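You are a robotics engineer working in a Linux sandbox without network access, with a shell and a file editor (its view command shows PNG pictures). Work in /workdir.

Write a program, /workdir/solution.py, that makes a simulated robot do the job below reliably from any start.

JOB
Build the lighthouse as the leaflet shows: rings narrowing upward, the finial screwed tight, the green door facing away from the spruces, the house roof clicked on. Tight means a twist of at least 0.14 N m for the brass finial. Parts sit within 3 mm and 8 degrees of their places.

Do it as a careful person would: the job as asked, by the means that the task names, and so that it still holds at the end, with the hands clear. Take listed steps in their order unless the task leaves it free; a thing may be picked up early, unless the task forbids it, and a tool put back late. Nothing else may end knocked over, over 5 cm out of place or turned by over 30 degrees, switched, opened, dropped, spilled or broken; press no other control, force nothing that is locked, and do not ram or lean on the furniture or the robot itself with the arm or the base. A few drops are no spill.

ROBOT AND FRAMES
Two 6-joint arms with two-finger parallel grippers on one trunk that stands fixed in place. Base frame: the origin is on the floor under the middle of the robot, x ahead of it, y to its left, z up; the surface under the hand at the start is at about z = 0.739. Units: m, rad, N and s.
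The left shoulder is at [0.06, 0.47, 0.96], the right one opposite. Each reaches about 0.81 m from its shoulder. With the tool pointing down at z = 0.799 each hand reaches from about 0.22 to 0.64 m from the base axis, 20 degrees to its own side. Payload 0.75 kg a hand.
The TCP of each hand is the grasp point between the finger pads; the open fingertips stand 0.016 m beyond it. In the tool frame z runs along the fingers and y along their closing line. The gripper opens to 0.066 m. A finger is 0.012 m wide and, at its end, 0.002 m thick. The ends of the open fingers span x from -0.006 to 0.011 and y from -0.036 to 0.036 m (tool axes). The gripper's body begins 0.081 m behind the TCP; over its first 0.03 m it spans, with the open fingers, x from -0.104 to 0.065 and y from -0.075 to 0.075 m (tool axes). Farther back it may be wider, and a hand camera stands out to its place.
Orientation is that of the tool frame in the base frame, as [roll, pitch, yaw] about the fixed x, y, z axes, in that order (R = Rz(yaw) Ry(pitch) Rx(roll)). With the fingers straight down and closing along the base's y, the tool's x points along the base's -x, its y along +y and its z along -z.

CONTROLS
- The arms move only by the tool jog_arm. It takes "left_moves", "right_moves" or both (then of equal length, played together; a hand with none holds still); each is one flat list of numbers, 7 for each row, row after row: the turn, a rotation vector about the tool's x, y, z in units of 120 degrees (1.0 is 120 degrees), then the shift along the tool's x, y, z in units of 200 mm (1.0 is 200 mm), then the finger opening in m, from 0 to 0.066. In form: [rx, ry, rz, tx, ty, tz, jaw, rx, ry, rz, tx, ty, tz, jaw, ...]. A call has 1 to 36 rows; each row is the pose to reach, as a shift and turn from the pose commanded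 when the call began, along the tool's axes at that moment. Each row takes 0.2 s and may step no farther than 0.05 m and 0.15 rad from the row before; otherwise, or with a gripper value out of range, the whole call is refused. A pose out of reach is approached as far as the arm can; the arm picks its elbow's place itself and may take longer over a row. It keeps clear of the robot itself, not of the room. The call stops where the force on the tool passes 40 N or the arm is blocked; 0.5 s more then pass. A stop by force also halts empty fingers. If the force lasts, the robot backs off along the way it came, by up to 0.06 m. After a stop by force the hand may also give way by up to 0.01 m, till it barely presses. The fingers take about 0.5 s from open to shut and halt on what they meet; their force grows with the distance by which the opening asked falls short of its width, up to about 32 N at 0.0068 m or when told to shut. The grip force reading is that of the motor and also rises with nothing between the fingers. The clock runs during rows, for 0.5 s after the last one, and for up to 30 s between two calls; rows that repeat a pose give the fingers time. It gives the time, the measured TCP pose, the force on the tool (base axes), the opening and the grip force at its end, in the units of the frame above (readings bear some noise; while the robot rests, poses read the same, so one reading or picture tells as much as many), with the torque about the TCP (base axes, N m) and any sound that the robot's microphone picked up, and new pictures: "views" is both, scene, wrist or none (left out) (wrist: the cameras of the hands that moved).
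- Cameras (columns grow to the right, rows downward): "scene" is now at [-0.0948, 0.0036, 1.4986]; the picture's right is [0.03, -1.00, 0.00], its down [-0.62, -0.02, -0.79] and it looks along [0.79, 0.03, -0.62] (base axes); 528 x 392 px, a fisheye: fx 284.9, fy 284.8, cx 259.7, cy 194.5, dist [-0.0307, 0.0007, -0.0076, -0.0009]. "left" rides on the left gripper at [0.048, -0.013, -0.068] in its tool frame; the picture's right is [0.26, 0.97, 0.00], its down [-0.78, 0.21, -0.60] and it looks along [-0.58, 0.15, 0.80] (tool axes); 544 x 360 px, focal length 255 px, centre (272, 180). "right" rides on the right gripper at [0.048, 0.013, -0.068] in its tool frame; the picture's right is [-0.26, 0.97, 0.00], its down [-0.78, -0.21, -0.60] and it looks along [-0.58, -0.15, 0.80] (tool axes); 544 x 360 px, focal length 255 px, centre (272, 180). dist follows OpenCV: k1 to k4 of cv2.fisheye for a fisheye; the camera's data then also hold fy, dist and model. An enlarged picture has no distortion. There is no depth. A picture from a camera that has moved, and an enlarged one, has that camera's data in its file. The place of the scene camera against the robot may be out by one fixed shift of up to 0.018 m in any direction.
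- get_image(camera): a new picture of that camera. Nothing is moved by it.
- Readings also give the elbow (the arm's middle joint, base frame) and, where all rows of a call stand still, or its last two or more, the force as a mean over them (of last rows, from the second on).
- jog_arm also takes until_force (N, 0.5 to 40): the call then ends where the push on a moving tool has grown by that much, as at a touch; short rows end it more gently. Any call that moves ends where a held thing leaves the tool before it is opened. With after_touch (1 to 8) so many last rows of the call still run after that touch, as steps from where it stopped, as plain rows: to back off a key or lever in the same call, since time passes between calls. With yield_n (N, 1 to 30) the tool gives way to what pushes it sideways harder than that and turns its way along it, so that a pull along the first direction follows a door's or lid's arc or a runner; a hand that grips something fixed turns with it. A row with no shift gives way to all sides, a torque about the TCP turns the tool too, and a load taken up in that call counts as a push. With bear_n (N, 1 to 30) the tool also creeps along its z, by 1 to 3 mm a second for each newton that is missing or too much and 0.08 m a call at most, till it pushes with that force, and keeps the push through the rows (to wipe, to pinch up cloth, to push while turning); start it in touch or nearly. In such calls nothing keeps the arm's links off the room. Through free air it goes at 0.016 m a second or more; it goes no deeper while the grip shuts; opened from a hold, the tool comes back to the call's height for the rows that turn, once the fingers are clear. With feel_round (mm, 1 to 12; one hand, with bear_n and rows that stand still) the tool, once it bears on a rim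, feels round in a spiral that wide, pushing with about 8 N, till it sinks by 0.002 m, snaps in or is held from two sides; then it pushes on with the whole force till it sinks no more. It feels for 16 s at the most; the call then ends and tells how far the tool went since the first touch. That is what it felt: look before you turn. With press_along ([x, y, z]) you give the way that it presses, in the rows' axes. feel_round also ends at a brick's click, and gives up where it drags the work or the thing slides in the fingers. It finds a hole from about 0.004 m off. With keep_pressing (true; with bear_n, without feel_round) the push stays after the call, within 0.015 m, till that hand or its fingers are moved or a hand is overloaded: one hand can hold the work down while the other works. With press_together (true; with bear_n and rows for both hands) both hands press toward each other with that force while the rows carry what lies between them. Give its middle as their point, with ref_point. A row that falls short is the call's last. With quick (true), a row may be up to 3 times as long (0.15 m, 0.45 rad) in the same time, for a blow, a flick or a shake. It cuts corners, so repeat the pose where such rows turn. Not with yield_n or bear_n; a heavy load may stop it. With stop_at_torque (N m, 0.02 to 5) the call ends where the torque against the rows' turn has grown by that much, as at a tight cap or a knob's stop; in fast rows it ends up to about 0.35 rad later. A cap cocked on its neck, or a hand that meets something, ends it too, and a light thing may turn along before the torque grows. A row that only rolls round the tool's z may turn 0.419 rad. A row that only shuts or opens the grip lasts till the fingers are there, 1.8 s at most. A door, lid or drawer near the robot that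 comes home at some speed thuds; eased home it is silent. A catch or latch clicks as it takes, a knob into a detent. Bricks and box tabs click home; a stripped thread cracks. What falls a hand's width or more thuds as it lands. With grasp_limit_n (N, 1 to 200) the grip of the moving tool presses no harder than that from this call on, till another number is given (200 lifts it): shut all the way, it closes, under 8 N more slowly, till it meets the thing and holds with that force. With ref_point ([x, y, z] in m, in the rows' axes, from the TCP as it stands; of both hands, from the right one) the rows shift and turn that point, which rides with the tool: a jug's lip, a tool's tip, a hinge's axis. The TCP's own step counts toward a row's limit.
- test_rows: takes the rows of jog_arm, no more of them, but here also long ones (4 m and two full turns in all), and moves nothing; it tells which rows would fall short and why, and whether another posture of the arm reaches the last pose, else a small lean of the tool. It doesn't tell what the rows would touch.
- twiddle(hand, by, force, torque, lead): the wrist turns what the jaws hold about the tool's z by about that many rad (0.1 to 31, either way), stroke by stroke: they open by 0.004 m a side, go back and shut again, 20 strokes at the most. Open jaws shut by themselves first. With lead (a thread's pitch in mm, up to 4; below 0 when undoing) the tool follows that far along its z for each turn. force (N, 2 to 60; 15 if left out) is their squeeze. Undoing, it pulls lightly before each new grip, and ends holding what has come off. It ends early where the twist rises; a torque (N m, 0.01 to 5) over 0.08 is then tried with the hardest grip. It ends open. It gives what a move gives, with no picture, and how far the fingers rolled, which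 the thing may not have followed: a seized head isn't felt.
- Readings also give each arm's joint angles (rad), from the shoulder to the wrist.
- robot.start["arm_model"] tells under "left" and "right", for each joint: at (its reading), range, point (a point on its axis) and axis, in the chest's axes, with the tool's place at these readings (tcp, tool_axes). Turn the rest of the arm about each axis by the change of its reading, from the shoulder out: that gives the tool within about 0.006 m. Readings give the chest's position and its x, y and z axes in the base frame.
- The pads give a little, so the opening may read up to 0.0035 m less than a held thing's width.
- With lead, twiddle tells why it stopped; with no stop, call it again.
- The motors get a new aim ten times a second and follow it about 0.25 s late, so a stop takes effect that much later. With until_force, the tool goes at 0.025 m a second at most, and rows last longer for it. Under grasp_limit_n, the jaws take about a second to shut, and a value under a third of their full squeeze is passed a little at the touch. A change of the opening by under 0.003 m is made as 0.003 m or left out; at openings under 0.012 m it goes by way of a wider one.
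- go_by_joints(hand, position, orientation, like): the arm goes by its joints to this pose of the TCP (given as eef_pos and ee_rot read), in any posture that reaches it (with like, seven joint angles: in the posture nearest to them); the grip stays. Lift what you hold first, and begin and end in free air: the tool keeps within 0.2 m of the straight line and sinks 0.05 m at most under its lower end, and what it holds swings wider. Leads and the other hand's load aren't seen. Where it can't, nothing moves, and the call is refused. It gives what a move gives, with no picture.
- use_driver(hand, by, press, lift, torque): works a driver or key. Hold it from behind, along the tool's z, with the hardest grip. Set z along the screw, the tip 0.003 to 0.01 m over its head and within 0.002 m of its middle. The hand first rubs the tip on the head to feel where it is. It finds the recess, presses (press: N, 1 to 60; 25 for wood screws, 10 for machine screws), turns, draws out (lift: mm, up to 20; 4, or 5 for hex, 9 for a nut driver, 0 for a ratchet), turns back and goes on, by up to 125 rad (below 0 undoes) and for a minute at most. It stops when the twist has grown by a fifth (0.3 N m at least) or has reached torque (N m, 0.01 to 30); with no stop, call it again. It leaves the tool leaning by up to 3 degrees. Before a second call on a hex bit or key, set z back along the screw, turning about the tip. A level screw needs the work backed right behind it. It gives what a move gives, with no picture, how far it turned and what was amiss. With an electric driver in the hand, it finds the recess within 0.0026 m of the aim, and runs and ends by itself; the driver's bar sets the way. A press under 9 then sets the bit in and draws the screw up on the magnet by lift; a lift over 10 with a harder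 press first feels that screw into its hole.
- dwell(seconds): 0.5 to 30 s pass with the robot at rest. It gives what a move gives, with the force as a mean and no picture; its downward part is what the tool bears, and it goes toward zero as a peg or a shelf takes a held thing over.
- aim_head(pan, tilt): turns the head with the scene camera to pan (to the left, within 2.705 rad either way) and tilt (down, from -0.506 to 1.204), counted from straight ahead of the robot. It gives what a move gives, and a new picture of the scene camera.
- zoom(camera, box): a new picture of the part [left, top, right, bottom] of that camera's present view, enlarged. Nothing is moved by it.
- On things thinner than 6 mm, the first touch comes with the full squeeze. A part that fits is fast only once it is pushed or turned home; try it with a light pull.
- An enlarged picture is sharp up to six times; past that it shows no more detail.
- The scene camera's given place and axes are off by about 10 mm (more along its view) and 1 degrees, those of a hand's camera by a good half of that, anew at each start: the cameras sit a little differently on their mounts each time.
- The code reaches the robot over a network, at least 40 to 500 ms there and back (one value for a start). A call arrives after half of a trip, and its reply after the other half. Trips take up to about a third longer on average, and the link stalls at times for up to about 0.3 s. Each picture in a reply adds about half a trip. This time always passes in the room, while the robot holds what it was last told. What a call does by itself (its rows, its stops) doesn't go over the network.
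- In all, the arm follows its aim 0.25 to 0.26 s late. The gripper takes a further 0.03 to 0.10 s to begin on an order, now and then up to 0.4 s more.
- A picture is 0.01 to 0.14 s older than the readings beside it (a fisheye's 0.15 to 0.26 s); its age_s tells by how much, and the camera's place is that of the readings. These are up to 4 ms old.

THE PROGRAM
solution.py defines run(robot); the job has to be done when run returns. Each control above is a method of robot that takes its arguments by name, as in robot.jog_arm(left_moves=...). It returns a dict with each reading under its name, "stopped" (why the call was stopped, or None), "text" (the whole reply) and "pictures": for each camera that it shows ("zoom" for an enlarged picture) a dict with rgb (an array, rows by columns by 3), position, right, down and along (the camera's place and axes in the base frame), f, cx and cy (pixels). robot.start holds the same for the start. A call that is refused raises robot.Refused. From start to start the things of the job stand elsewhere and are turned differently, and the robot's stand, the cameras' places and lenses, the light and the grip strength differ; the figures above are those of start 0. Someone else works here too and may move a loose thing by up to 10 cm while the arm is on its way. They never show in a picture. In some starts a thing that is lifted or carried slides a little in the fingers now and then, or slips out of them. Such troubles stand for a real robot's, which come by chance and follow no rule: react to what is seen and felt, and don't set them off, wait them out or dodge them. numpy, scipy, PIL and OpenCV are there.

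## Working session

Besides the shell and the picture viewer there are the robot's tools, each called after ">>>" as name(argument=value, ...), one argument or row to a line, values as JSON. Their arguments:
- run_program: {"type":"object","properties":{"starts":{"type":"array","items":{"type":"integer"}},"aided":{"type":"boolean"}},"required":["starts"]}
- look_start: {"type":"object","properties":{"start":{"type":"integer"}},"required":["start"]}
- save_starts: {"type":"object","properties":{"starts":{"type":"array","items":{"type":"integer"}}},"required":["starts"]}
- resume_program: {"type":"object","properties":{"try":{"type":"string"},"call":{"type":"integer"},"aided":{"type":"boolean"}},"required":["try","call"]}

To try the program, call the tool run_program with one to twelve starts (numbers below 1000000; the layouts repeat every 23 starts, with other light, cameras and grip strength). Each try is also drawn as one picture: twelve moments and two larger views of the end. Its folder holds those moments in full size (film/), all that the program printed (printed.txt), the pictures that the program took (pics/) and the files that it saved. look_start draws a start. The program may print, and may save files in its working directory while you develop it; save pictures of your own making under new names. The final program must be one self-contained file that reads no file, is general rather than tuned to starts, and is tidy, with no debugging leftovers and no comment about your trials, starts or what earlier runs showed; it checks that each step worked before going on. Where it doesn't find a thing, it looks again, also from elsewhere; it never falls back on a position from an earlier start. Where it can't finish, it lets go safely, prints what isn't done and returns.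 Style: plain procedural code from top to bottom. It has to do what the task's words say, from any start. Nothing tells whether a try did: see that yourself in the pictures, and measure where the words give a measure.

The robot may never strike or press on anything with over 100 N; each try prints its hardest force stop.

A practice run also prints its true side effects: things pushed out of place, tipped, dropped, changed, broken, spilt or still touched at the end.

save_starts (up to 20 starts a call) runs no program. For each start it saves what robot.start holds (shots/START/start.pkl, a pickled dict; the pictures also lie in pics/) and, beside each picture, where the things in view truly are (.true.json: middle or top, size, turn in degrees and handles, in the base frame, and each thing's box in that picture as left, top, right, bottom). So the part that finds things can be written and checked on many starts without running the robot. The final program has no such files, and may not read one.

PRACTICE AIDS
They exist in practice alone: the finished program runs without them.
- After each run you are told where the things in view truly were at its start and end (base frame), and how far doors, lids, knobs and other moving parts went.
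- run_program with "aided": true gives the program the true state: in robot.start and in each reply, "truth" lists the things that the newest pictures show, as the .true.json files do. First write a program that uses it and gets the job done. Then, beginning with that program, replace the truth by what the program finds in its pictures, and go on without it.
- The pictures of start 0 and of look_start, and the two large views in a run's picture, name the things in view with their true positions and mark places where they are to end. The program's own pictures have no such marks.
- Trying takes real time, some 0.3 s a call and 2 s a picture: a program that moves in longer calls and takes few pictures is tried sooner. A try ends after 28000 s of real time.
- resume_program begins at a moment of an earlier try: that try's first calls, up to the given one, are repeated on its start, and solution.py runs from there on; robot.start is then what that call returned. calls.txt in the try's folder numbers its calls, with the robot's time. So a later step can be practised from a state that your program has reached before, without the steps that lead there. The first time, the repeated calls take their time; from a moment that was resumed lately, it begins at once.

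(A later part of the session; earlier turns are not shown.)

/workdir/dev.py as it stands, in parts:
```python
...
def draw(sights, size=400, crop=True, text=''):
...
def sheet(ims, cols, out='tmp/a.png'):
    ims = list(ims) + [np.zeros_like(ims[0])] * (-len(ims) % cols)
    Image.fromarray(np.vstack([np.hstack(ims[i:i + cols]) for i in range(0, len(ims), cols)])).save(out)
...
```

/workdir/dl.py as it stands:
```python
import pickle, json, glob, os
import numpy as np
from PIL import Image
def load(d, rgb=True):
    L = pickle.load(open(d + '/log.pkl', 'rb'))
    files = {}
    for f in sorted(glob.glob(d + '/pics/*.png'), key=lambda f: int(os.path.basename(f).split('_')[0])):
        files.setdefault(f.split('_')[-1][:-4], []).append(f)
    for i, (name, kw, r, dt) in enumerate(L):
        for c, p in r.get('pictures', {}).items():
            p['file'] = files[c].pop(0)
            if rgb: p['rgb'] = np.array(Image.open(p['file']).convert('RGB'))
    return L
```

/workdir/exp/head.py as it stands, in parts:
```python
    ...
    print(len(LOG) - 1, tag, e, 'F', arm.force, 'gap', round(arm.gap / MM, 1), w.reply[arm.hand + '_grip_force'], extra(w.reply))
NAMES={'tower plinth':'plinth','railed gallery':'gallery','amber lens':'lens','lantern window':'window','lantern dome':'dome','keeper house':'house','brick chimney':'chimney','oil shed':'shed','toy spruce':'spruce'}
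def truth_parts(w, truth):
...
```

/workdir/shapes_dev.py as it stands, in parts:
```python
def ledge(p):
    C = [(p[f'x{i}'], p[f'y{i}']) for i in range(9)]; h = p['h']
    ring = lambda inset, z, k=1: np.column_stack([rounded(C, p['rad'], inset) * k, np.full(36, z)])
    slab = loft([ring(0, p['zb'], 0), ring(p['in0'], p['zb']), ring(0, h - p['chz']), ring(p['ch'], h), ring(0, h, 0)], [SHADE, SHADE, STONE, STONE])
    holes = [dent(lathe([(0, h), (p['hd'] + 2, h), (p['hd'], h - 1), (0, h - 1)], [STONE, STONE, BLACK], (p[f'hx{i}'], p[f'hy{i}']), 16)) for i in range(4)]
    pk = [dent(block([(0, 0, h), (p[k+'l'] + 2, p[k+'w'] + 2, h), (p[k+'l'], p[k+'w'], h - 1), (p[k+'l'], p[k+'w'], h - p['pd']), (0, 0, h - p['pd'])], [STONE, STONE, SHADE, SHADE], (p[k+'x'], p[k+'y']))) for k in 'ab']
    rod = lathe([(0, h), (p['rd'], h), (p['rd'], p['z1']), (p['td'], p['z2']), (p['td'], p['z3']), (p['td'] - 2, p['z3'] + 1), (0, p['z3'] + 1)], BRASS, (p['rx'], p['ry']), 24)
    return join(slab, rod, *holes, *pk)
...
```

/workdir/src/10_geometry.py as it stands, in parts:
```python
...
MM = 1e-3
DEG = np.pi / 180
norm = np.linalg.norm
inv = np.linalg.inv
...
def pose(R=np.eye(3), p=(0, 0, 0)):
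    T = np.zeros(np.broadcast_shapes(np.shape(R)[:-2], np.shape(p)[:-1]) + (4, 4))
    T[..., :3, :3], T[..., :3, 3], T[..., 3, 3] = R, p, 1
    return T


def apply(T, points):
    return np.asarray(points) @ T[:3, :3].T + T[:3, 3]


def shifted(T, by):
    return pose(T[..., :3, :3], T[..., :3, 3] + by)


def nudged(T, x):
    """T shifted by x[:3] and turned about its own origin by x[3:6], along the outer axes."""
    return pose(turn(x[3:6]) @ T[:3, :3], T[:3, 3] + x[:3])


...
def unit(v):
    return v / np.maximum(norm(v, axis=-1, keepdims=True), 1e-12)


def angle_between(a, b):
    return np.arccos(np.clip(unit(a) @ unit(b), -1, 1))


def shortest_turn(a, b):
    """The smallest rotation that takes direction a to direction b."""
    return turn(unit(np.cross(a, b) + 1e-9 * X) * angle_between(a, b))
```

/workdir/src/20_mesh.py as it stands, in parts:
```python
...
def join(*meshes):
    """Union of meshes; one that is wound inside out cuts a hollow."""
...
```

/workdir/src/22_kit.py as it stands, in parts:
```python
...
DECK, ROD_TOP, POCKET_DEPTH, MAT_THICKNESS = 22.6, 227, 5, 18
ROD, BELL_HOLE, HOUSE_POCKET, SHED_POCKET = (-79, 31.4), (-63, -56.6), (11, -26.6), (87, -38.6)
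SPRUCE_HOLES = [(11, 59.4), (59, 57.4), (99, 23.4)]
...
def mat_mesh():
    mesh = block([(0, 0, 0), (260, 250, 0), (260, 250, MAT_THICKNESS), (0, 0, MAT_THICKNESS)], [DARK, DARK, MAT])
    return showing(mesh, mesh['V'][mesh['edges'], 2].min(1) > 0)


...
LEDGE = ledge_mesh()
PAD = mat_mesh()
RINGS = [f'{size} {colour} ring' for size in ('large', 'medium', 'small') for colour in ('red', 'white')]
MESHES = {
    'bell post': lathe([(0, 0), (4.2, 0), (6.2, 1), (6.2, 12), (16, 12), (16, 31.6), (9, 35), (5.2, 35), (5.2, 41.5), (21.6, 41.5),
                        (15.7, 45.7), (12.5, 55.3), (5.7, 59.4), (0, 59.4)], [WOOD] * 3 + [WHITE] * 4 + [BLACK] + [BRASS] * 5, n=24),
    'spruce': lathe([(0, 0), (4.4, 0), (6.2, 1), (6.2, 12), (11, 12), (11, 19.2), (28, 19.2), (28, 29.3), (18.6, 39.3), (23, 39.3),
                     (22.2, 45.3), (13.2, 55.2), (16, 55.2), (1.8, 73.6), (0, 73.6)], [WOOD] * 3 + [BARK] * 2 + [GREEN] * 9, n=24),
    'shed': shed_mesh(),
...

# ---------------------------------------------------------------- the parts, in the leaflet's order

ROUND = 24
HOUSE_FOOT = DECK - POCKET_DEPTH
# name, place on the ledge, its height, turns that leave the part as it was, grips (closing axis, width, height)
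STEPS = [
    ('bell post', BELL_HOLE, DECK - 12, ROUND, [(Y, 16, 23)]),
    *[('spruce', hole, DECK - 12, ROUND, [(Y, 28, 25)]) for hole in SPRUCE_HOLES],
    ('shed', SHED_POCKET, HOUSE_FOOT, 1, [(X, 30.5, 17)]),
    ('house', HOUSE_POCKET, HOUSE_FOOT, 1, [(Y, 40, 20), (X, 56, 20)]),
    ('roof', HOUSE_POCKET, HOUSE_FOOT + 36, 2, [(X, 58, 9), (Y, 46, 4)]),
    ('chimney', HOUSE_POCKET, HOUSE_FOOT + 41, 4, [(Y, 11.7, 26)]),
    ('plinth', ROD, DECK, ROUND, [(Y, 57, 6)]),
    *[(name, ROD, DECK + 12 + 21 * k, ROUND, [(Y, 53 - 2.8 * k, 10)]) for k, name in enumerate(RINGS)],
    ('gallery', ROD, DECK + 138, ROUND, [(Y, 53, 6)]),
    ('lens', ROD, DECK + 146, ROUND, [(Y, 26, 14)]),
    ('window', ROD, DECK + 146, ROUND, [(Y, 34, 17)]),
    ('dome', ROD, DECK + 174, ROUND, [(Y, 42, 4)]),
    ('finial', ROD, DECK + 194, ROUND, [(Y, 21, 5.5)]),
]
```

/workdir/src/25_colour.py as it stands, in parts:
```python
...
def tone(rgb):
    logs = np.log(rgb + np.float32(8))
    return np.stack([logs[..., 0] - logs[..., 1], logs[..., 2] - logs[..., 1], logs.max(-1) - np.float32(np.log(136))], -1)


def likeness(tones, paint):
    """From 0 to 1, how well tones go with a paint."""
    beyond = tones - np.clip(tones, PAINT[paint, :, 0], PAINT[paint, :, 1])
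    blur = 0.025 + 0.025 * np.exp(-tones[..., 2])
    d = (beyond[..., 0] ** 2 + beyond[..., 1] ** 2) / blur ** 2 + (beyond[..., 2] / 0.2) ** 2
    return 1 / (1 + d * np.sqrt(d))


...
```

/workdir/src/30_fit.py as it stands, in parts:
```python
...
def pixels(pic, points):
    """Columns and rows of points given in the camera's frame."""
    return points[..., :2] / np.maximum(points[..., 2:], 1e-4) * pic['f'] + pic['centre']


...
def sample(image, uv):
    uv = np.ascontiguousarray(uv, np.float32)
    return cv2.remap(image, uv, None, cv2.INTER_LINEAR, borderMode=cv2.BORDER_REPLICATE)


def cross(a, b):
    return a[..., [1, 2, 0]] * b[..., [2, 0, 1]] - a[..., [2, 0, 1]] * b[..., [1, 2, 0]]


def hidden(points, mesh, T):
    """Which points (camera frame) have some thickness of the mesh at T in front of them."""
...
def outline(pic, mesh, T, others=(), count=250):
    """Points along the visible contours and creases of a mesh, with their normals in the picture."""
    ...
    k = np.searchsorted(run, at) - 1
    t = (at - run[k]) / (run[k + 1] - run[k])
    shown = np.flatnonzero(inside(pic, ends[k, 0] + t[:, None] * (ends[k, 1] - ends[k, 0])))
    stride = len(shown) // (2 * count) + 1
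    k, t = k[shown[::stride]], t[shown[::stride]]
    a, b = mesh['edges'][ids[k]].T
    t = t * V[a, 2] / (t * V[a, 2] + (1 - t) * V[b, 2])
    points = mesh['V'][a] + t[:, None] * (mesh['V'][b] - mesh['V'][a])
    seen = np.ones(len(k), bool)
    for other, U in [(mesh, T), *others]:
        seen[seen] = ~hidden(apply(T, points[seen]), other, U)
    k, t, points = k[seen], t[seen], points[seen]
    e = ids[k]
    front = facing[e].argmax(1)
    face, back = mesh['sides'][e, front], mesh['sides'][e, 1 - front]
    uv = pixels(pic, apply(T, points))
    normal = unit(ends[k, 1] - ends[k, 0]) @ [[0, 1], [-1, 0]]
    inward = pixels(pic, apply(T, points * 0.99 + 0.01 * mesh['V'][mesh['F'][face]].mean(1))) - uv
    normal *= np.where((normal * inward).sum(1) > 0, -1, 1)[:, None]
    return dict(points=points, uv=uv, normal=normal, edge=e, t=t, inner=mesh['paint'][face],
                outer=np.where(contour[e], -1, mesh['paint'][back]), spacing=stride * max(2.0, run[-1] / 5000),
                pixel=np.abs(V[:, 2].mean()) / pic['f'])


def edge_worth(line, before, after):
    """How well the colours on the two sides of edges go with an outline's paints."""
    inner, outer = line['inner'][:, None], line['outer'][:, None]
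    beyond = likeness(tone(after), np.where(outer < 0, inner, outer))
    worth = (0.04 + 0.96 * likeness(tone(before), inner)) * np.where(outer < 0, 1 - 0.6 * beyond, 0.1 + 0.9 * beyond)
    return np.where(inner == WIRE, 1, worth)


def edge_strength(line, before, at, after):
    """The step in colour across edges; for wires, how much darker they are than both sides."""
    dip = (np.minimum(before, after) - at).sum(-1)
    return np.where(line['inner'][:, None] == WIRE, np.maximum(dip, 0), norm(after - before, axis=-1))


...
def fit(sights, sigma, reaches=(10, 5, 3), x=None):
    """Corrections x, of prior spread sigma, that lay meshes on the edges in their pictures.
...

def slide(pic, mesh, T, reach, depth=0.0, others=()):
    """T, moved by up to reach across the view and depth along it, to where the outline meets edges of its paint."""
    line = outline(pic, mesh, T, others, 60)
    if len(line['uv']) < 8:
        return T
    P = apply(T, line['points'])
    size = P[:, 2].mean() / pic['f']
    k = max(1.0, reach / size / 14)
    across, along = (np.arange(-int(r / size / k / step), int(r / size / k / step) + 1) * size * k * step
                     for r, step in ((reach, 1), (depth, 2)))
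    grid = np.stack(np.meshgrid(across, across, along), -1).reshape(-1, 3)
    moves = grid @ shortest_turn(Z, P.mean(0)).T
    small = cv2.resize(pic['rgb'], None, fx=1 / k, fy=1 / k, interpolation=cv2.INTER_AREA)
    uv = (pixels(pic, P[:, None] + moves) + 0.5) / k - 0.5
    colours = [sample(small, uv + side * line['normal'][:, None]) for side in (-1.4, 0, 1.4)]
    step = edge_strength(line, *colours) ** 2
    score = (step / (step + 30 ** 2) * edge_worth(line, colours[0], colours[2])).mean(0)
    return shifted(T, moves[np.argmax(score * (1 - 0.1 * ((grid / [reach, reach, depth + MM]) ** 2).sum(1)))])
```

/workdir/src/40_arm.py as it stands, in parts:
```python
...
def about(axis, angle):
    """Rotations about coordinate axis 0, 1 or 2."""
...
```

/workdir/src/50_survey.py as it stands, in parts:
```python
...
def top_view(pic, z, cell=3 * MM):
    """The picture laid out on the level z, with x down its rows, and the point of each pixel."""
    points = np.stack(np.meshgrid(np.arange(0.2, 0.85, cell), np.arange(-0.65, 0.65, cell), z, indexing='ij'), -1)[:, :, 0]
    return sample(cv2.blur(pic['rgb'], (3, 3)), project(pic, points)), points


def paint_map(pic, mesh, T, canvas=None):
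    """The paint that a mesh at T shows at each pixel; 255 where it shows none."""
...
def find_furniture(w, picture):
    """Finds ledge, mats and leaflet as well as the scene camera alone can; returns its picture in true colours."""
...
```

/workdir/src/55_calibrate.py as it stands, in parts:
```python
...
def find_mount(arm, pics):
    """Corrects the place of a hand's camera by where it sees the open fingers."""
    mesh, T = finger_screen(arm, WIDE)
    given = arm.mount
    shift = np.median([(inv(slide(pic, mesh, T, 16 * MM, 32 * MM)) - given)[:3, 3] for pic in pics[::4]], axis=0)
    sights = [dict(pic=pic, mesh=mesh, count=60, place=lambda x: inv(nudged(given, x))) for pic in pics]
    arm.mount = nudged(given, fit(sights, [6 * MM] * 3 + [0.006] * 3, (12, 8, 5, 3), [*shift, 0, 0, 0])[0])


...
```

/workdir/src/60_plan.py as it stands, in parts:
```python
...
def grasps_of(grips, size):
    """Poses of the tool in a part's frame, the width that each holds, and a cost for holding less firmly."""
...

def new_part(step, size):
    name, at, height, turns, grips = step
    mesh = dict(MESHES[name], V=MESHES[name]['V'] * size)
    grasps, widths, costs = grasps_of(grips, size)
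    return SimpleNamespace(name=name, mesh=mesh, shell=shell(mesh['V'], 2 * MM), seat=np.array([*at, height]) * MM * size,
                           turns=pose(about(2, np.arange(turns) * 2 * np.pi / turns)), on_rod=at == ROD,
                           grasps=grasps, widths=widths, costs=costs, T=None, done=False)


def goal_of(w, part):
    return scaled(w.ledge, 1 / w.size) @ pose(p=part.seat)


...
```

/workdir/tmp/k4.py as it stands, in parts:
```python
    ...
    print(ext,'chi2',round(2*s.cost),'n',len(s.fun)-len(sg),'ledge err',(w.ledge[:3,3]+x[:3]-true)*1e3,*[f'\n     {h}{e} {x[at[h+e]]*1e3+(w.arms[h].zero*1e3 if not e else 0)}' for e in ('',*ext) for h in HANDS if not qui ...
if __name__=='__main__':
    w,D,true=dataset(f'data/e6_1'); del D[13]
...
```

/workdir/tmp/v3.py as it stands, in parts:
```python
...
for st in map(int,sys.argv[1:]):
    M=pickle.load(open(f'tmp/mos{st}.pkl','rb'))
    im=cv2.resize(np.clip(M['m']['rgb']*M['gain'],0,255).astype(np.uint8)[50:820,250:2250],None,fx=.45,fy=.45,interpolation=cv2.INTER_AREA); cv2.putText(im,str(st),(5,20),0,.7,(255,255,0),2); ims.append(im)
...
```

View /workdir/tmp/a.png

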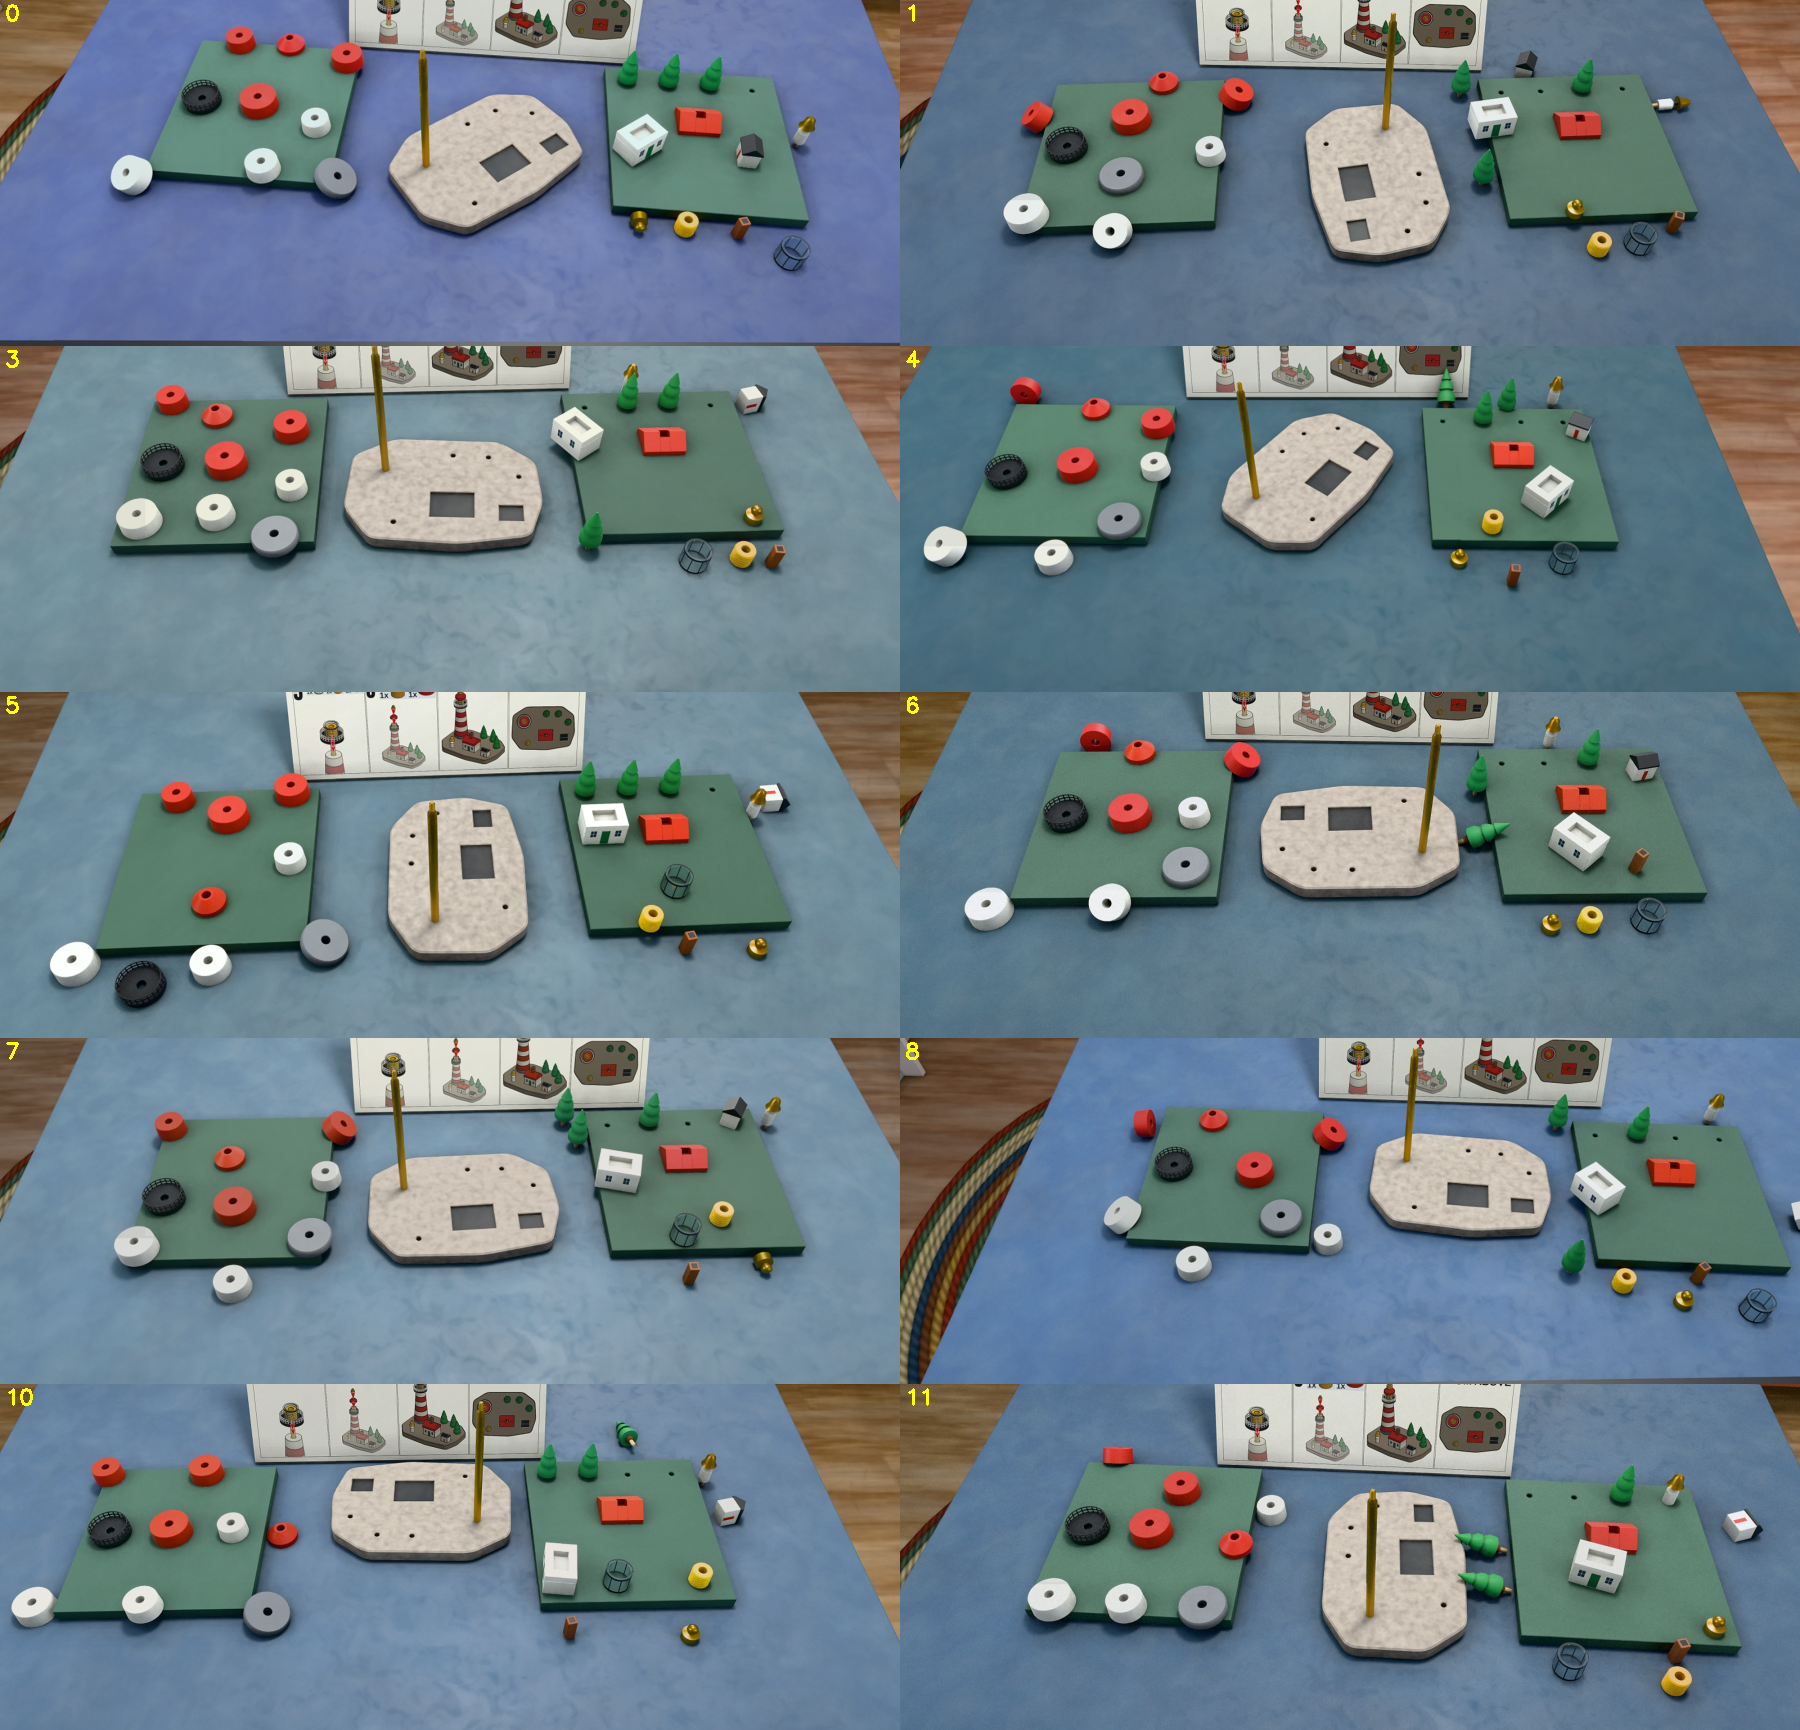

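```bash
cd /workdir && python3 - <<'E'
import re
s=open('src/22_kit.py').read()
i=s.index('\n\n\n\n# ---------------------------------------------------------------- the parts, in')
s=s[:i]+'''

# ---------------------------------------------------------------- the parts, in the leaflet's order

ROUND = 24
HOUSE_FOOT = DECK - POCKET_DEPTH
# Name, place on the ledge, height there, depth of its socket, turns that leave it as it was, grips (closing axis, width, height).
STEPS = [
    ('bell post', BELL_HOLE, DECK - 12, 12, ROUND, [(Y, 16, 23)]),
    *[('spruce', hole, DECK - 12, 12, ROUND, [(Y, 28, 25)]) for hole in SPRUCE_HOLES],
    ('shed', SHED_POCKET, HOUSE_FOOT, POCKET_DEPTH, 1, [(X, 30.5, 17), (Y, 28, 25)]),
    ('house', HOUSE_POCKET, HOUSE_FOOT, POCKET_DEPTH, 1, [(Y, 40, 20), (X, 56, 20)]),
    ('roof', HOUSE_POCKET, HOUSE_FOOT + 36, 8, 2, [(X, 58, 9), (Y, 46, 4)]),
    ('chimney', HOUSE_POCKET, HOUSE_FOOT + 41, 18.4, 4, [(Y, 11.7, 26)]),
    ('plinth', ROD, DECK, 0, ROUND, [(Y, 57, 6)]),
    *[(name, ROD, DECK + 12 + 21 * k, 0, ROUND, [(Y, 53 - 2.8 * k, 10)]) for k, name in enumerate(RINGS)],
    ('gallery', ROD, DECK + 138, 0, ROUND, [(Y, 53, 6)]),
    ('lens', ROD, DECK + 146, 0, ROUND, [(Y, 26, 14)]),
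    ('window', ROD, DECK + 146, 0, ROUND, [(Y, 34, 17)]),
    ('dome', ROD, DECK + 174, 0, ROUND, [(Y, 42, 4)]),
    ('finial', ROD, DECK + 194, 0, ROUND, [(Y, 21, 5.5)]),
]


def faces_of(V, is_round):
    """The directions that point down when corners V, given from their centre of weight, rest firmly on a table."""
    normals = ConvexHull(V).equations[:, :3]
    if is_round:
        normals = np.outer(norm(normals[:, :2], axis=1), X) + normals * Z
    tipped = about(2, np.arange(8) * np.pi / 4) @ unit(Z + 0.5 * X)
    return [unit(n) for n in np.unique(normals.round(3) + 0.0, axis=0)
            if (V @ shortest_turn(Z, n) @ tipped.T).max(0).min() > (V @ n).max() - 0.3 * MM]


def new_part(step, size):
    name, at, height, socket, turns, grips = step
    mesh = dict(MESHES[name], V=MESHES[name]['V'] * size)
    a, b, c = mesh['V'][mesh['F']].transpose(1, 0, 2)
    area = norm(np.cross(b - a, c - a), axis=1)
    middle = area @ (a + b + c) / 3 / area.sum() * Z
    grasps, widths, costs = grasps_of(grips, size)
    return SimpleNamespace(
        name=name, mesh=mesh, middle=middle, paints=np.flatnonzero(np.bincount(mesh['paint'], area) > 0.25 * area.sum()),
        shell=shell(mesh['V'], 2 * MM), faces=faces_of(mesh['V'] - middle, turns == ROUND), round=turns == ROUND,
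        seat=np.array([*at, height]) * MM * size, socket=socket * MM * size, on_rod=at == ROD,
        turns=pose(about(2, np.arange(turns) * 2 * np.pi / turns)), grasps=grasps, widths=widths, costs=costs,
        T=None, seen=[], done=False)


'''
open('src/22_kit.py','w').write(s)
s=open('src/60_plan.py').read()
i=s.index('def new_part'); j=s.index('def goal_of')
open('src/60_plan.py','w').write(s[:i]+s[j:])
s=open('src/30_fit.py').read()
i=s.index('def slide')
s=s[:i]+'''def slide(pic, mesh, T, reach, depth=0.0, others=(), cells=14):
    """The best score of an outline against edges of its paint, and T moved there, by up to reach across the view and depth along it."""
    line = outline(pic, mesh, T, others, 40)
    if len(line['uv']) < 8:
        return 0.0, T
    P = apply(T, line['points'])
    k = max(1, round(reach / line['pixel'] / cells))
    across, along = (np.arange(-int(r / cell), int(r / cell) + 1) * cell for r, cell in ((reach, k * line['pixel']), (depth, 2 * k * line['pixel'])))
    grid = np.stack(np.meshgrid(across, across, along), -1).reshape(-1, 3)
    moves = grid @ shortest_turn(Z, P.mean(0)).T
    if k not in pic:
        pic[k] = cv2.resize(pic['rgb'], None, fx=1 / k, fy=1 / k, interpolation=cv2.INTER_AREA)
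    uv = (pixels(pic, P[:, None] + moves) + 0.5) / k - 0.5
    colours = [sample(pic[k], uv + side * line['normal'][:, None]) for side in (-1.2, 0, 1.2)]
    step = edge_strength(line, *colours) ** 2
    score = (step / (step + 30 ** 2) * edge_worth(line, colours[0], colours[2])).mean(0)
    score *= 1 - 0.1 * ((grid / [reach, reach, depth + MM]) ** 2).sum(1)
    return score.max(), shifted(T, moves[score.argmax()])


'''
open('src/30_fit.py','w').write(s)
s=open('src/55_calibrate.py').read()
s=s.replace("slide(pic, mesh, T, 16 * MM, 32 * MM))","slide(dict(pic), mesh, T, 16 * MM, 32 * MM)[1])")
open('src/55_calibrate.py','w').write(s)
E
cat > src/52_parts.py <<'E'
# ---------------------------------------------------------------- finding the parts


def slabs(w):
    """Pose, outline and height of the ledge and the mats."""
    return [(w.ledge, LEDGE_RIM, DECK * MM), *((T, PAD_RIM, MAT_THICKNESS * MM) for T in w.mats)]


def grounded(w, part, T, eye):
    """The poses on the line of sight from eye through T at which a part can rest, by how little they cut into things."""
    ray = apply(T, part.middle) - eye
    foot = apply(T, part.shell)[:, 2].min() - w.table
    sinks = {0, part.socket} if T[2, 2] > 0.9 else {0}
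    options = []
    for on, sink in [(None, 0), *itertools.product(range(3), sinks)]:
        level = 0 if on is None else slabs(w)[on][2] * w.size - sink
        U = shifted(T, ray * (level - foot) / ray[2])
        cut = 0
        for k, (slab, rim, top) in enumerate(slabs(w)):
            points = apply(inv(slab) @ U, part.middle[None] if k == on else part.shell)
            outside = (points[:, :2] @ rim[:, :2].T + rim[:, 2]).max(1)
            cut = max(cut, outside[0] if k == on else np.minimum(-outside, top - points[:, 2]).max())
        options.append((cut, U))
    options.sort(key=lambda option: option[0])
    return [U for cut, U in options if cut < options[0][0] + 4 * MM]


def screens(w, pic, part, T):
    """What may hide a part near T in a picture, with poses in the camera's frame."""
    eye, C = pic['camera'][:3, 3], inv(pic['camera'])
    ray = unit(apply(T, part.middle) - eye)
    near = [(other.mesh, other.T) for other in w.parts if other is not part and other.T is not None
            and norm(np.cross(apply(other.T, other.middle) - eye, ray)) < 0.07]
    return [*pic.get('screens', []), *((mesh, C @ U) for mesh, U in [(LEDGE, w.ledge), *((PAD, mat) for mat in w.mats), *near])]


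def fit_part(w, part, pics, T, tilt, height, reaches=(8, 5, 3)):
    """Fits a part to pictures, of which the last is trusted most; tilt and height tell how far these may be off."""
    def moved(x):
        return nudged(T @ pose(p=part.middle), x) @ pose(p=-part.middle)

    sights = [dict(pic=pic, mesh=part.mesh, others=screens(w, pic, part, T), count=120,
                   place=lambda x, C=inv(pic['camera']), earlier=pic is not pics[-1]: C @ shifted(moved(x), earlier * x[6:]))
              for pic in pics]
    x = fit(sights, [6 * MM, 6 * MM, height, tilt, tilt, 0.2] + [2 * MM] * 3, reaches)[0]
    lengths = [(s['hit'] - 0.55).sum() * s['line']['spacing'] * s['line']['pixel'] for s in sights]
    support = sights[-1]['support'] * min(1, 3 * sights[-1]['line']['share'])
    return SimpleNamespace(T=moved(x), support=support, score=sum(lengths), sights=sights)


def best_of(fits):
    return max(fits, key=lambda found: found.score)


def lookalikes(part, T):
    """T and the poses in which the part has nearly the same outline."""
    turns = [about(0, 0), about(0, np.pi)]
    if len(part.turns) == 1:
        turns = [R @ about(2, k * np.pi / 2) for R in turns for k in range(4)]
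    centre = (part.shell.min(0) + part.shell.max(0)) / 2
    return [T @ pose(R, centre - R @ centre) for R in turns]


def levelled(part, T):
    """T laid exactly on the face that the part nearly rests on, if there is one."""
    down = -T[2, :3]
    for face in [-Z, *part.faces]:
        face = about(2, np.arctan2(down[1], down[0])) @ face if part.round else face
        if angle_between(face, down) < 9 * DEG:
            return T @ pose(shortest_turn(face, down), part.middle) @ pose(p=-part.middle)


def refine(w, part, pics, T):
    """The resting pose near T that explains the pictures best."""
    eye = pics[0]['camera'][:3, 3]
    found = best_of(fit_part(w, part, pics, U, 0.15, MM) for V in lookalikes(part, T) for U in grounded(w, part, V, eye))
    flat = levelled(part, found.T)
    if flat is not None:
        flat = min(grounded(w, part, flat, eye), key=lambda U: abs(U[2, 3] - flat[2, 3]))
        flat = fit_part(w, part, pics, flat, 1e-4, 0.7 * MM, (5, 3))
    return flat if flat is not None and flat.support > found.support - 0.04 else found


def attitudes(part, effort):
    """Turns to try for a part: upright; then on each of its faces; then any."""
    any_way = [about(2, spin) @ about(1, tilt) @ Z for tilt in np.arange(20, 180, 20) * DEG
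               for spin in ([0] if part.round else np.arange(0, 360 / len(part.turns), 45) * DEG)]
    for down in ([-Z], [face for face in part.faces if face[2] > -0.99], any_way)[effort]:
        count = int(1 + 17 * abs(down[0])) if part.round else 18
        for heading in np.arange(count) * 2 * np.pi / count:
            yield about(2, heading) @ shortest_turn(down, -Z)


def explained(w, pic):
    """The pixels that show the rod, the fingers or parts that are known."""
    C = inv(pic['camera'])
    canvas = np.where(paint_map(pic, LEDGE, C @ w.ledge) == BRASS, 0, 255).astype(np.uint8)
    for mesh, T in [*pic.get('screens', []), *((part.mesh, C @ part.T) for part in w.parts if part.T is not None)]:
        paint_map(pic, mesh, T, canvas)
    return cv2.erode(canvas, np.ones((5, 5))) != 255


def seeds(w, pic, paint, taken, count=6):
    """Points over the table where a picture shows patches of a paint that nothing known explains."""
    if paint == WIRE:
        shown = np.minimum(cv2.morphologyEx(pic['tone'][..., 2], cv2.MORPH_BLACKHAT, np.ones((7, 7))), 0.6) * 3
    else:
        shown = likeness(pic['tone'], paint)
    shown, points = top_view({**pic, 'rgb': np.pad((shown * ~taken)[3:-3, 3:-3], 3)}, w.table + 0.025)
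    blob = cv2.GaussianBlur(shown, (0, 0), 4 if paint == WIRE else 2.2) - cv2.GaussianBlur(shown, (0, 0), 12)
    a, b = w.leaflet
    on_leaflet = (np.cross(points - a, b - a)[..., 2] > 0) & ((points - a) @ (b - a) > 0) & ((points - b) @ (b - a) < 0)
    blob[on_leaflet] = 0
    out = []
    while len(out) < count and blob.max() > 0.08:
        out.append(points.reshape(-1, 3)[blob.argmax()])
        blob[norm(points - out[-1], axis=2) < 0.024] = 0
    return out


def search(w, part, pic, seed, effort):
    """The likeliest poses of a part round a seed."""
    C, eye = inv(pic['camera']), pic['camera'][:3, 3]
    tries = sorted((slide(pic, part.mesh, C @ pose(R, seed - R @ part.middle), 0.018, cells=8) for R in attitudes(part, effort)),
                   key=lambda tried: -tried[0])
    return [fit_part(w, part, [pic], T, 0.2, 2 * MM, (10, 6, 4, 3)) for score, rough in tries[:2 + effort] if score > 0.15
            for T in grounded(w, part, pic['camera'] @ rough, eye)[:2]]


def is_free(w, part, T):
    """Whether a part at T would leave room for the parts that are known."""
    points = apply(T, part.shell[::5] * 0.6 + 0.4 * part.middle)
    return not any(((apply(inv(other.T), points) @ other.hull[:, :3].T + other.hull[:, 3]).max(1) < 0).mean() > 0.1
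                   for other in w.parts if other.T is not None and norm((other.T - T)[:3, 3]) < 0.12)


def find_parts(w, pic):
    """Looks in a picture for all parts whose place is unknown; the clearest are taken first."""
    pic['tone'] = tone(pic['rgb'])
    offers = []
    for effort, enough in enumerate((0.85, 0.8, 0.55)):
        missing = {part.name: part for part in w.parts if part.T is None}
        taken = explained(w, pic)
        spots = {paint: seeds(w, pic, paint, taken, 2 + 2 * sum(paint in part.paints for part in w.parts if part.T is None))
                 for paint in {paint for part in missing.values() for paint in part.paints}}
        offers += [(part.name, found) for part in missing.values() for paint in part.paints for seed in spots[paint]
                   for found in search(w, part, pic, seed, effort)]
        for name, found in sorted(offers, key=lambda offer: -offer[1].score):
            part = next((part for part in w.parts if part.name == name and part.T is None), None)
            if part and found.support > enough - 0.1 and is_free(w, part, found.T):
                found = refine(w, part, [pic], found.T)
                if found.support > enough:
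                    part.T, part.seen, part.found, part.effort = found.T, [pic], found, effort


E
python3 - <<'E'
s=open('/workdir/src/22_kit.py').read()
s=s.replace("PAD = mat_mesh()\n","PAD = mat_mesh()\nLEDGE_RIM, PAD_RIM = (ConvexHull(mesh['V'][:, :2]).equations for mesh in (LEDGE, PAD))\n")
s=s.replace("shell=shell(mesh['V'], 2 * MM), faces","shell=shell(mesh['V'], 2 * MM), hull=ConvexHull(mesh['V']).equations,\n        faces")
open('/workdir/src/22_kit.py','w').write(s)
s=open('/workdir/src/30_fit.py').read()
s=s.replace("""    seen = np.ones(len(k), bool)
    for other, U in [(mesh, T), *others]:
""","""    seen = ~hidden(apply(T, points), mesh, T)
    whole = max(seen.sum(), 1) * len(at) / max(len(shown), 1)
    for other, U in others:
""")
s=s.replace("pixel=np.abs(V[:, 2].mean()) / pic['f'])","pixel=np.abs(V[:, 2].mean()) / pic['f'], share=len(k) / max(whole, 1))")
open('/workdir/src/30_fit.py','w').write(s)
E
cat > tmp/d1.py <<'E'
exec(open('dev.py').read())
cv2.setNumThreads(1)
NAMES={'tower plinth':'plinth','railed gallery':'gallery','amber lens':'lens','lantern window':'window','lantern dome':'dome','keeper house':'house','brick chimney':'chimney','oil shed':'shed','toy spruce':'spruce'}
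def world(st):
    M=pickle.load(open(f'tmp/mos{st}.pkl','rb'))
    w=SimpleNamespace(table=M['W'][2,3],parts=[]); m=dict(M['m']); c=M['cam']; m.update(right=c[:3,0],down=c[:3,1],along=c[:3,2],position=c[:3,3])
    pic=find_furniture(w,m); w.size=w.ledge[2,2]; w.parts=[new_part(s,w.size) for s in STEPS]; w.truth=M['truth']
    return w,pic
def report(w,st):
    out=[]
    for p in w.parts:
        if p.T is None: out.append(f'{p.name} MISSING'); continue
        P=apply(p.T,p.shell); c=apply(p.T,(p.shell.min(0)+p.shell.max(0))/2); tilt=np.arccos(np.clip(p.T[2,2],-1,1))/DEG
        ts=[t for t in w.truth if NAMES.get(t['name'],t['name'])==p.name]; e=''
        bad=p.found.support<.8
        if ts:
            t=min(ts,key=lambda t:norm(c-t['centre'])); d=(c-t['centre'])/MM
            if p.name!='spruce' or norm(d)<30: e=f"{np.round(d)} true tilt {t['tilt']}"; bad|=norm(d)>3.5 or abs(tilt-t['tilt'])>4
        if bad: out.append(f'{p.name} e{p.effort} s{p.found.support:.2f} tilt {tilt:.0f} {e}')
    print(st,' | '.join(out))
if __name__=='__main__':
    for st in map(int,sys.argv[1:]):
        w,pic=world(st); t=time.time(); find_parts(w,pic); print(round(time.time()-t),'s',end=' '); report(w,st)
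        ims=[draw(p.found.sights,170,text=f'{p.name[:12]} {p.found.support:.2f}') if p.T is not None else np.zeros((170,170,3),np.uint8) for p in w.parts]
        sheet(ims,10,f'tmp/det{st}.png')
        pickle.dump([p.T for p in w.parts],open(f'tmp/det{st}.pkl','wb'))
E
export OMP_NUM_THREADS=1 OPENBLAS_NUM_THREADS=1; python3 -c "
exec(open('dev.py').read())
for s in STEPS:
    p=new_part(s,1); print(p.name,p.paints,p.middle*1e3,np.round(p.faces,2).tolist())
"; python3 -m cProfile -s tottime tmp/d1.py 2 | head -30
```

```text
bell post [2 7] [-0.   -0.   32.02] [[1.0, 0.0, -0.09]]
spruce [1] [-0.    0.   34.26] [[0.95, 0.0, 0.3], [0.98, 0.0, 0.18], [1.0, 0.0, 0.0]]
spruce [1] [-0.    0.   34.26] [[0.95, 0.0, 0.3], [0.98, 0.0, 0.18], [1.0, 0.0, 0.0]]
spruce [1] [-0.    0.   34.26] [[0.95, 0.0, 0.3], [0.98, 0.0, 0.18], [1.0, 0.0, 0.0]]
shed [7 9] [ 0.   -0.   18.02] [[-1.0, 0.0, -0.02], [-1.0, 0.0, 0.0], [-0.0, -1.0, -0.08], [0.0, -1.0, 0.0], [0.0, -1.0, -0.08], [0.0, -0.99, -0.1], [0.0, -0.59, 0.81], [0.0, 0.0, -1.0], [0.0, 0.59, 0.81], [0.0, 1.0, -0.08], [0.0, 1.0, 0.0], [0.0, -1.0, -0.08], [1.0, 0.0, -0.02], [1.0, 0.0, 0.0]]
house [7] [ 0.   -0.   18.55] [[-1.0, 0.0, 0.0], [-0.01, -1.0, 0.0], [-0.01, 1.0, 0.0], [-0.0, -1.0, 0.0], [-0.0, 1.0, 0.0], [-0.0, -1.0, -0.0], [-0.0, -1.0, -0.0], [-0.0, -1.0, -0.0], [0.0, -1.0, -0.0], [0.0, -1.0, 0.0], [0.0, -1.0, 0.0], [0.0, -1.0, 0.01], [0.0, -1.0, -0.06], [0.0, 0.0, -1.0], [0.0, 0.0, 1.0], [0.0, 1.0, -0.01], [0.0, 1.0, -0.0], [0.0, 1.0, 0.0], [0.0, 1.0, 0.01], [0.0, -1.0, -0.0], [0.0, -1.0, -0.0], [0.0, -1.0, -0.0], [0.0, -1.0, 0.0], [0.0, 1.0, 0.0], [0.01, 1.0, 0.0], [0.01, -1.0, 0.0], [1.0, 0.0, 0.0]]
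roof [0] [0.   0.   6.53] [[-1.0, 0.0, 0.0], [0.0, -0.56, 0.83], [0.0, 0.0, -1.0], [0.0, 0.56, 0.83], [1.0, 0.0, 0.0]]
chimney [4] [ 0.  0. 17.] [[-1.0, 0.0, 0.0], [0.0, -1.0, 0.0], [0.0, 0.0, -1.0], [0.0, 0.0, 1.0], [0.0, 1.0, 0.0], [1.0, 0.0, 0.0]]
plinth [8] [-0.   -0.    5.92] [[0.0, 0.0, -1.0], [0.0, 0.0, 1.0]]
large red ring [0] [-0.    0.   10.18] [[0.0, 0.0, -1.0], [0.0, 0.0, 1.0], [1.0, 0.0, 0.07]]
large white ring [7] [-0.    0.   10.17] [[0.0, 0.0, -1.0], [0.0, 0.0, 1.0], [1.0, 0.0, 0.07]]
medium red ring [0] [ 0.    0.   10.16] [[0.0, 0.0, -1.0], [0.0, 0.0, 1.0], [1.0, 0.0, 0.07]]
medium white ring [7] [-0.    0.   10.14] [[0.0, 0.0, -1.0], [0.0, 0.0, 1.0], [1.0, 0.0, 0.07]]
small red ring [0] [-0.    0.   10.13] [[0.0, 0.0, -1.0], [0.0, 0.0, 1.0], [1.0, 0.0, 0.07]]
small white ring [7] [-0.    0.   10.12] [[0.0, 0.0, -1.0], [0.0, 0.0, 1.0], [1.0, 0.0, 0.07]]
gallery [9] [-0.   -0.    4.14] [[0.0, 0.0, -1.0], [0.0, 0.0, 1.0]]
lens [3] [-0.  0. 12.] [[0.0, 0.0, -1.0], [0.0, 0.0, 1.0], [0.99, 0.0, -0.14], [0.99, 0.0, 0.14], [1.0, 0.0, 0.0]]
window [14] [ 0. -0. 14.] [[0.0, 0.0, -1.0], [0.0, 0.0, 1.0], [1.0, 0.0, 0.0]]
dome [0] [-0.    0.    7.57] [[0.0, 0.0, -1.0], [0.0, 0.0, 1.0]]
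finial [2] [-0.    0.    8.53] [[0.0, 0.0, -1.0], [0.91, 0.0, 0.41], [1.0, 0.0, 0.0]]
84 s 2 bell post e2 s0.78 tilt 54  | spruce e2 s0.74 tilt 74  | spruce e2 s0.65 tilt 68  | shed e2 s0.71 tilt 144 [-4. -1. -1.] true tilt 144 | chimney e1 s0.85 tilt 90 [-3.  1. -1.] true tilt 90 | plinth e0 s0.95 tilt 0 [ 3.  1. -1.] true tilt 0 | large white ring e0 s0.96 tilt 0 [ 4.  1. -0.] true tilt 0 | small red ring e0 s0.96 tilt 0 [ 4. -1. -1.] true tilt 0 | gallery MISSING | finial MISSING
         22417232 function calls (22260270 primitive calls) in 87.156 seconds

   Ordered by: internal time

   ncalls  tottime  percall  cumtime  percall filename:lineno(function)
  1039479   31.391    0.000   31.391    0.000 {method 'reduce' of 'numpy.ufunc' objects}
    21700    7.144    0.000   69.813    0.003 30_fit.py:153(slide)
    96583    6.501    0.000    6.501    0.000 _methods.py:98(_clip)
   110435    4.830    0.000    4.830    0.000 {remap}
   108359    4.258    0.000    4.258    0.000 30_fit.py:4(pixels)
    24721    3.222    0.000   13.485    0.001 30_fit.py:43(outline)
    49460    2.859    0.000    9.355    0.000 25_colour.py:29(likeness)
    33877    2.740    0.000    6.394    0.000 30_fit.py:23(hidden)
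    49445    1.516    0.000   22.552    0.000 25_colour.py:24(tone)
    60420    1.036    0.000    1.687    0.000 30_fit.py:97(<genexpr>)
   288923    1.011    0.000    5.563    0.000 _linalg.py:2623(norm)
    24721    0.993    0.000   32.147    0.001 30_fit.py:77(edge_worth)
    71333    0.962    0.000    1.011    0.000 shape_base.py:380(stack)
    24721    0.847    0.000    8.711    0.000 30_fit.py:85(edge_strength)
   193478    0.846    0.000    0.868    0.000 10_geometry.py:37(apply)
    61697    0.771    0.000    2.417    0.000 numeric.py:1556(cross)
   397513    0.623    0.000    0.965    0.000 numeric.py:1420(normalize_axis_tuple)
   230167    0.619    0.000    1.382    0.000 10_geometry.py:31(pose)
    76751    0.613    0.000    0.613    0.000 {method 'nonzero' of 'numpy.ndarray' objects}
    86548    0.578    0.000    0.578    0.000 {Rodrigues}
      360    0.572    0.002    0.572    0.002 {matchTemplate}
   206024    0.521    0.000    1.569    0.000 10_geometry.py:59(unit)
    12084    0.463    0.000    1.006    0.000 30_fit.py:106(match)
    27040    0.433    0.000    0.544    0.000 numeric.py:1219(roll)
```

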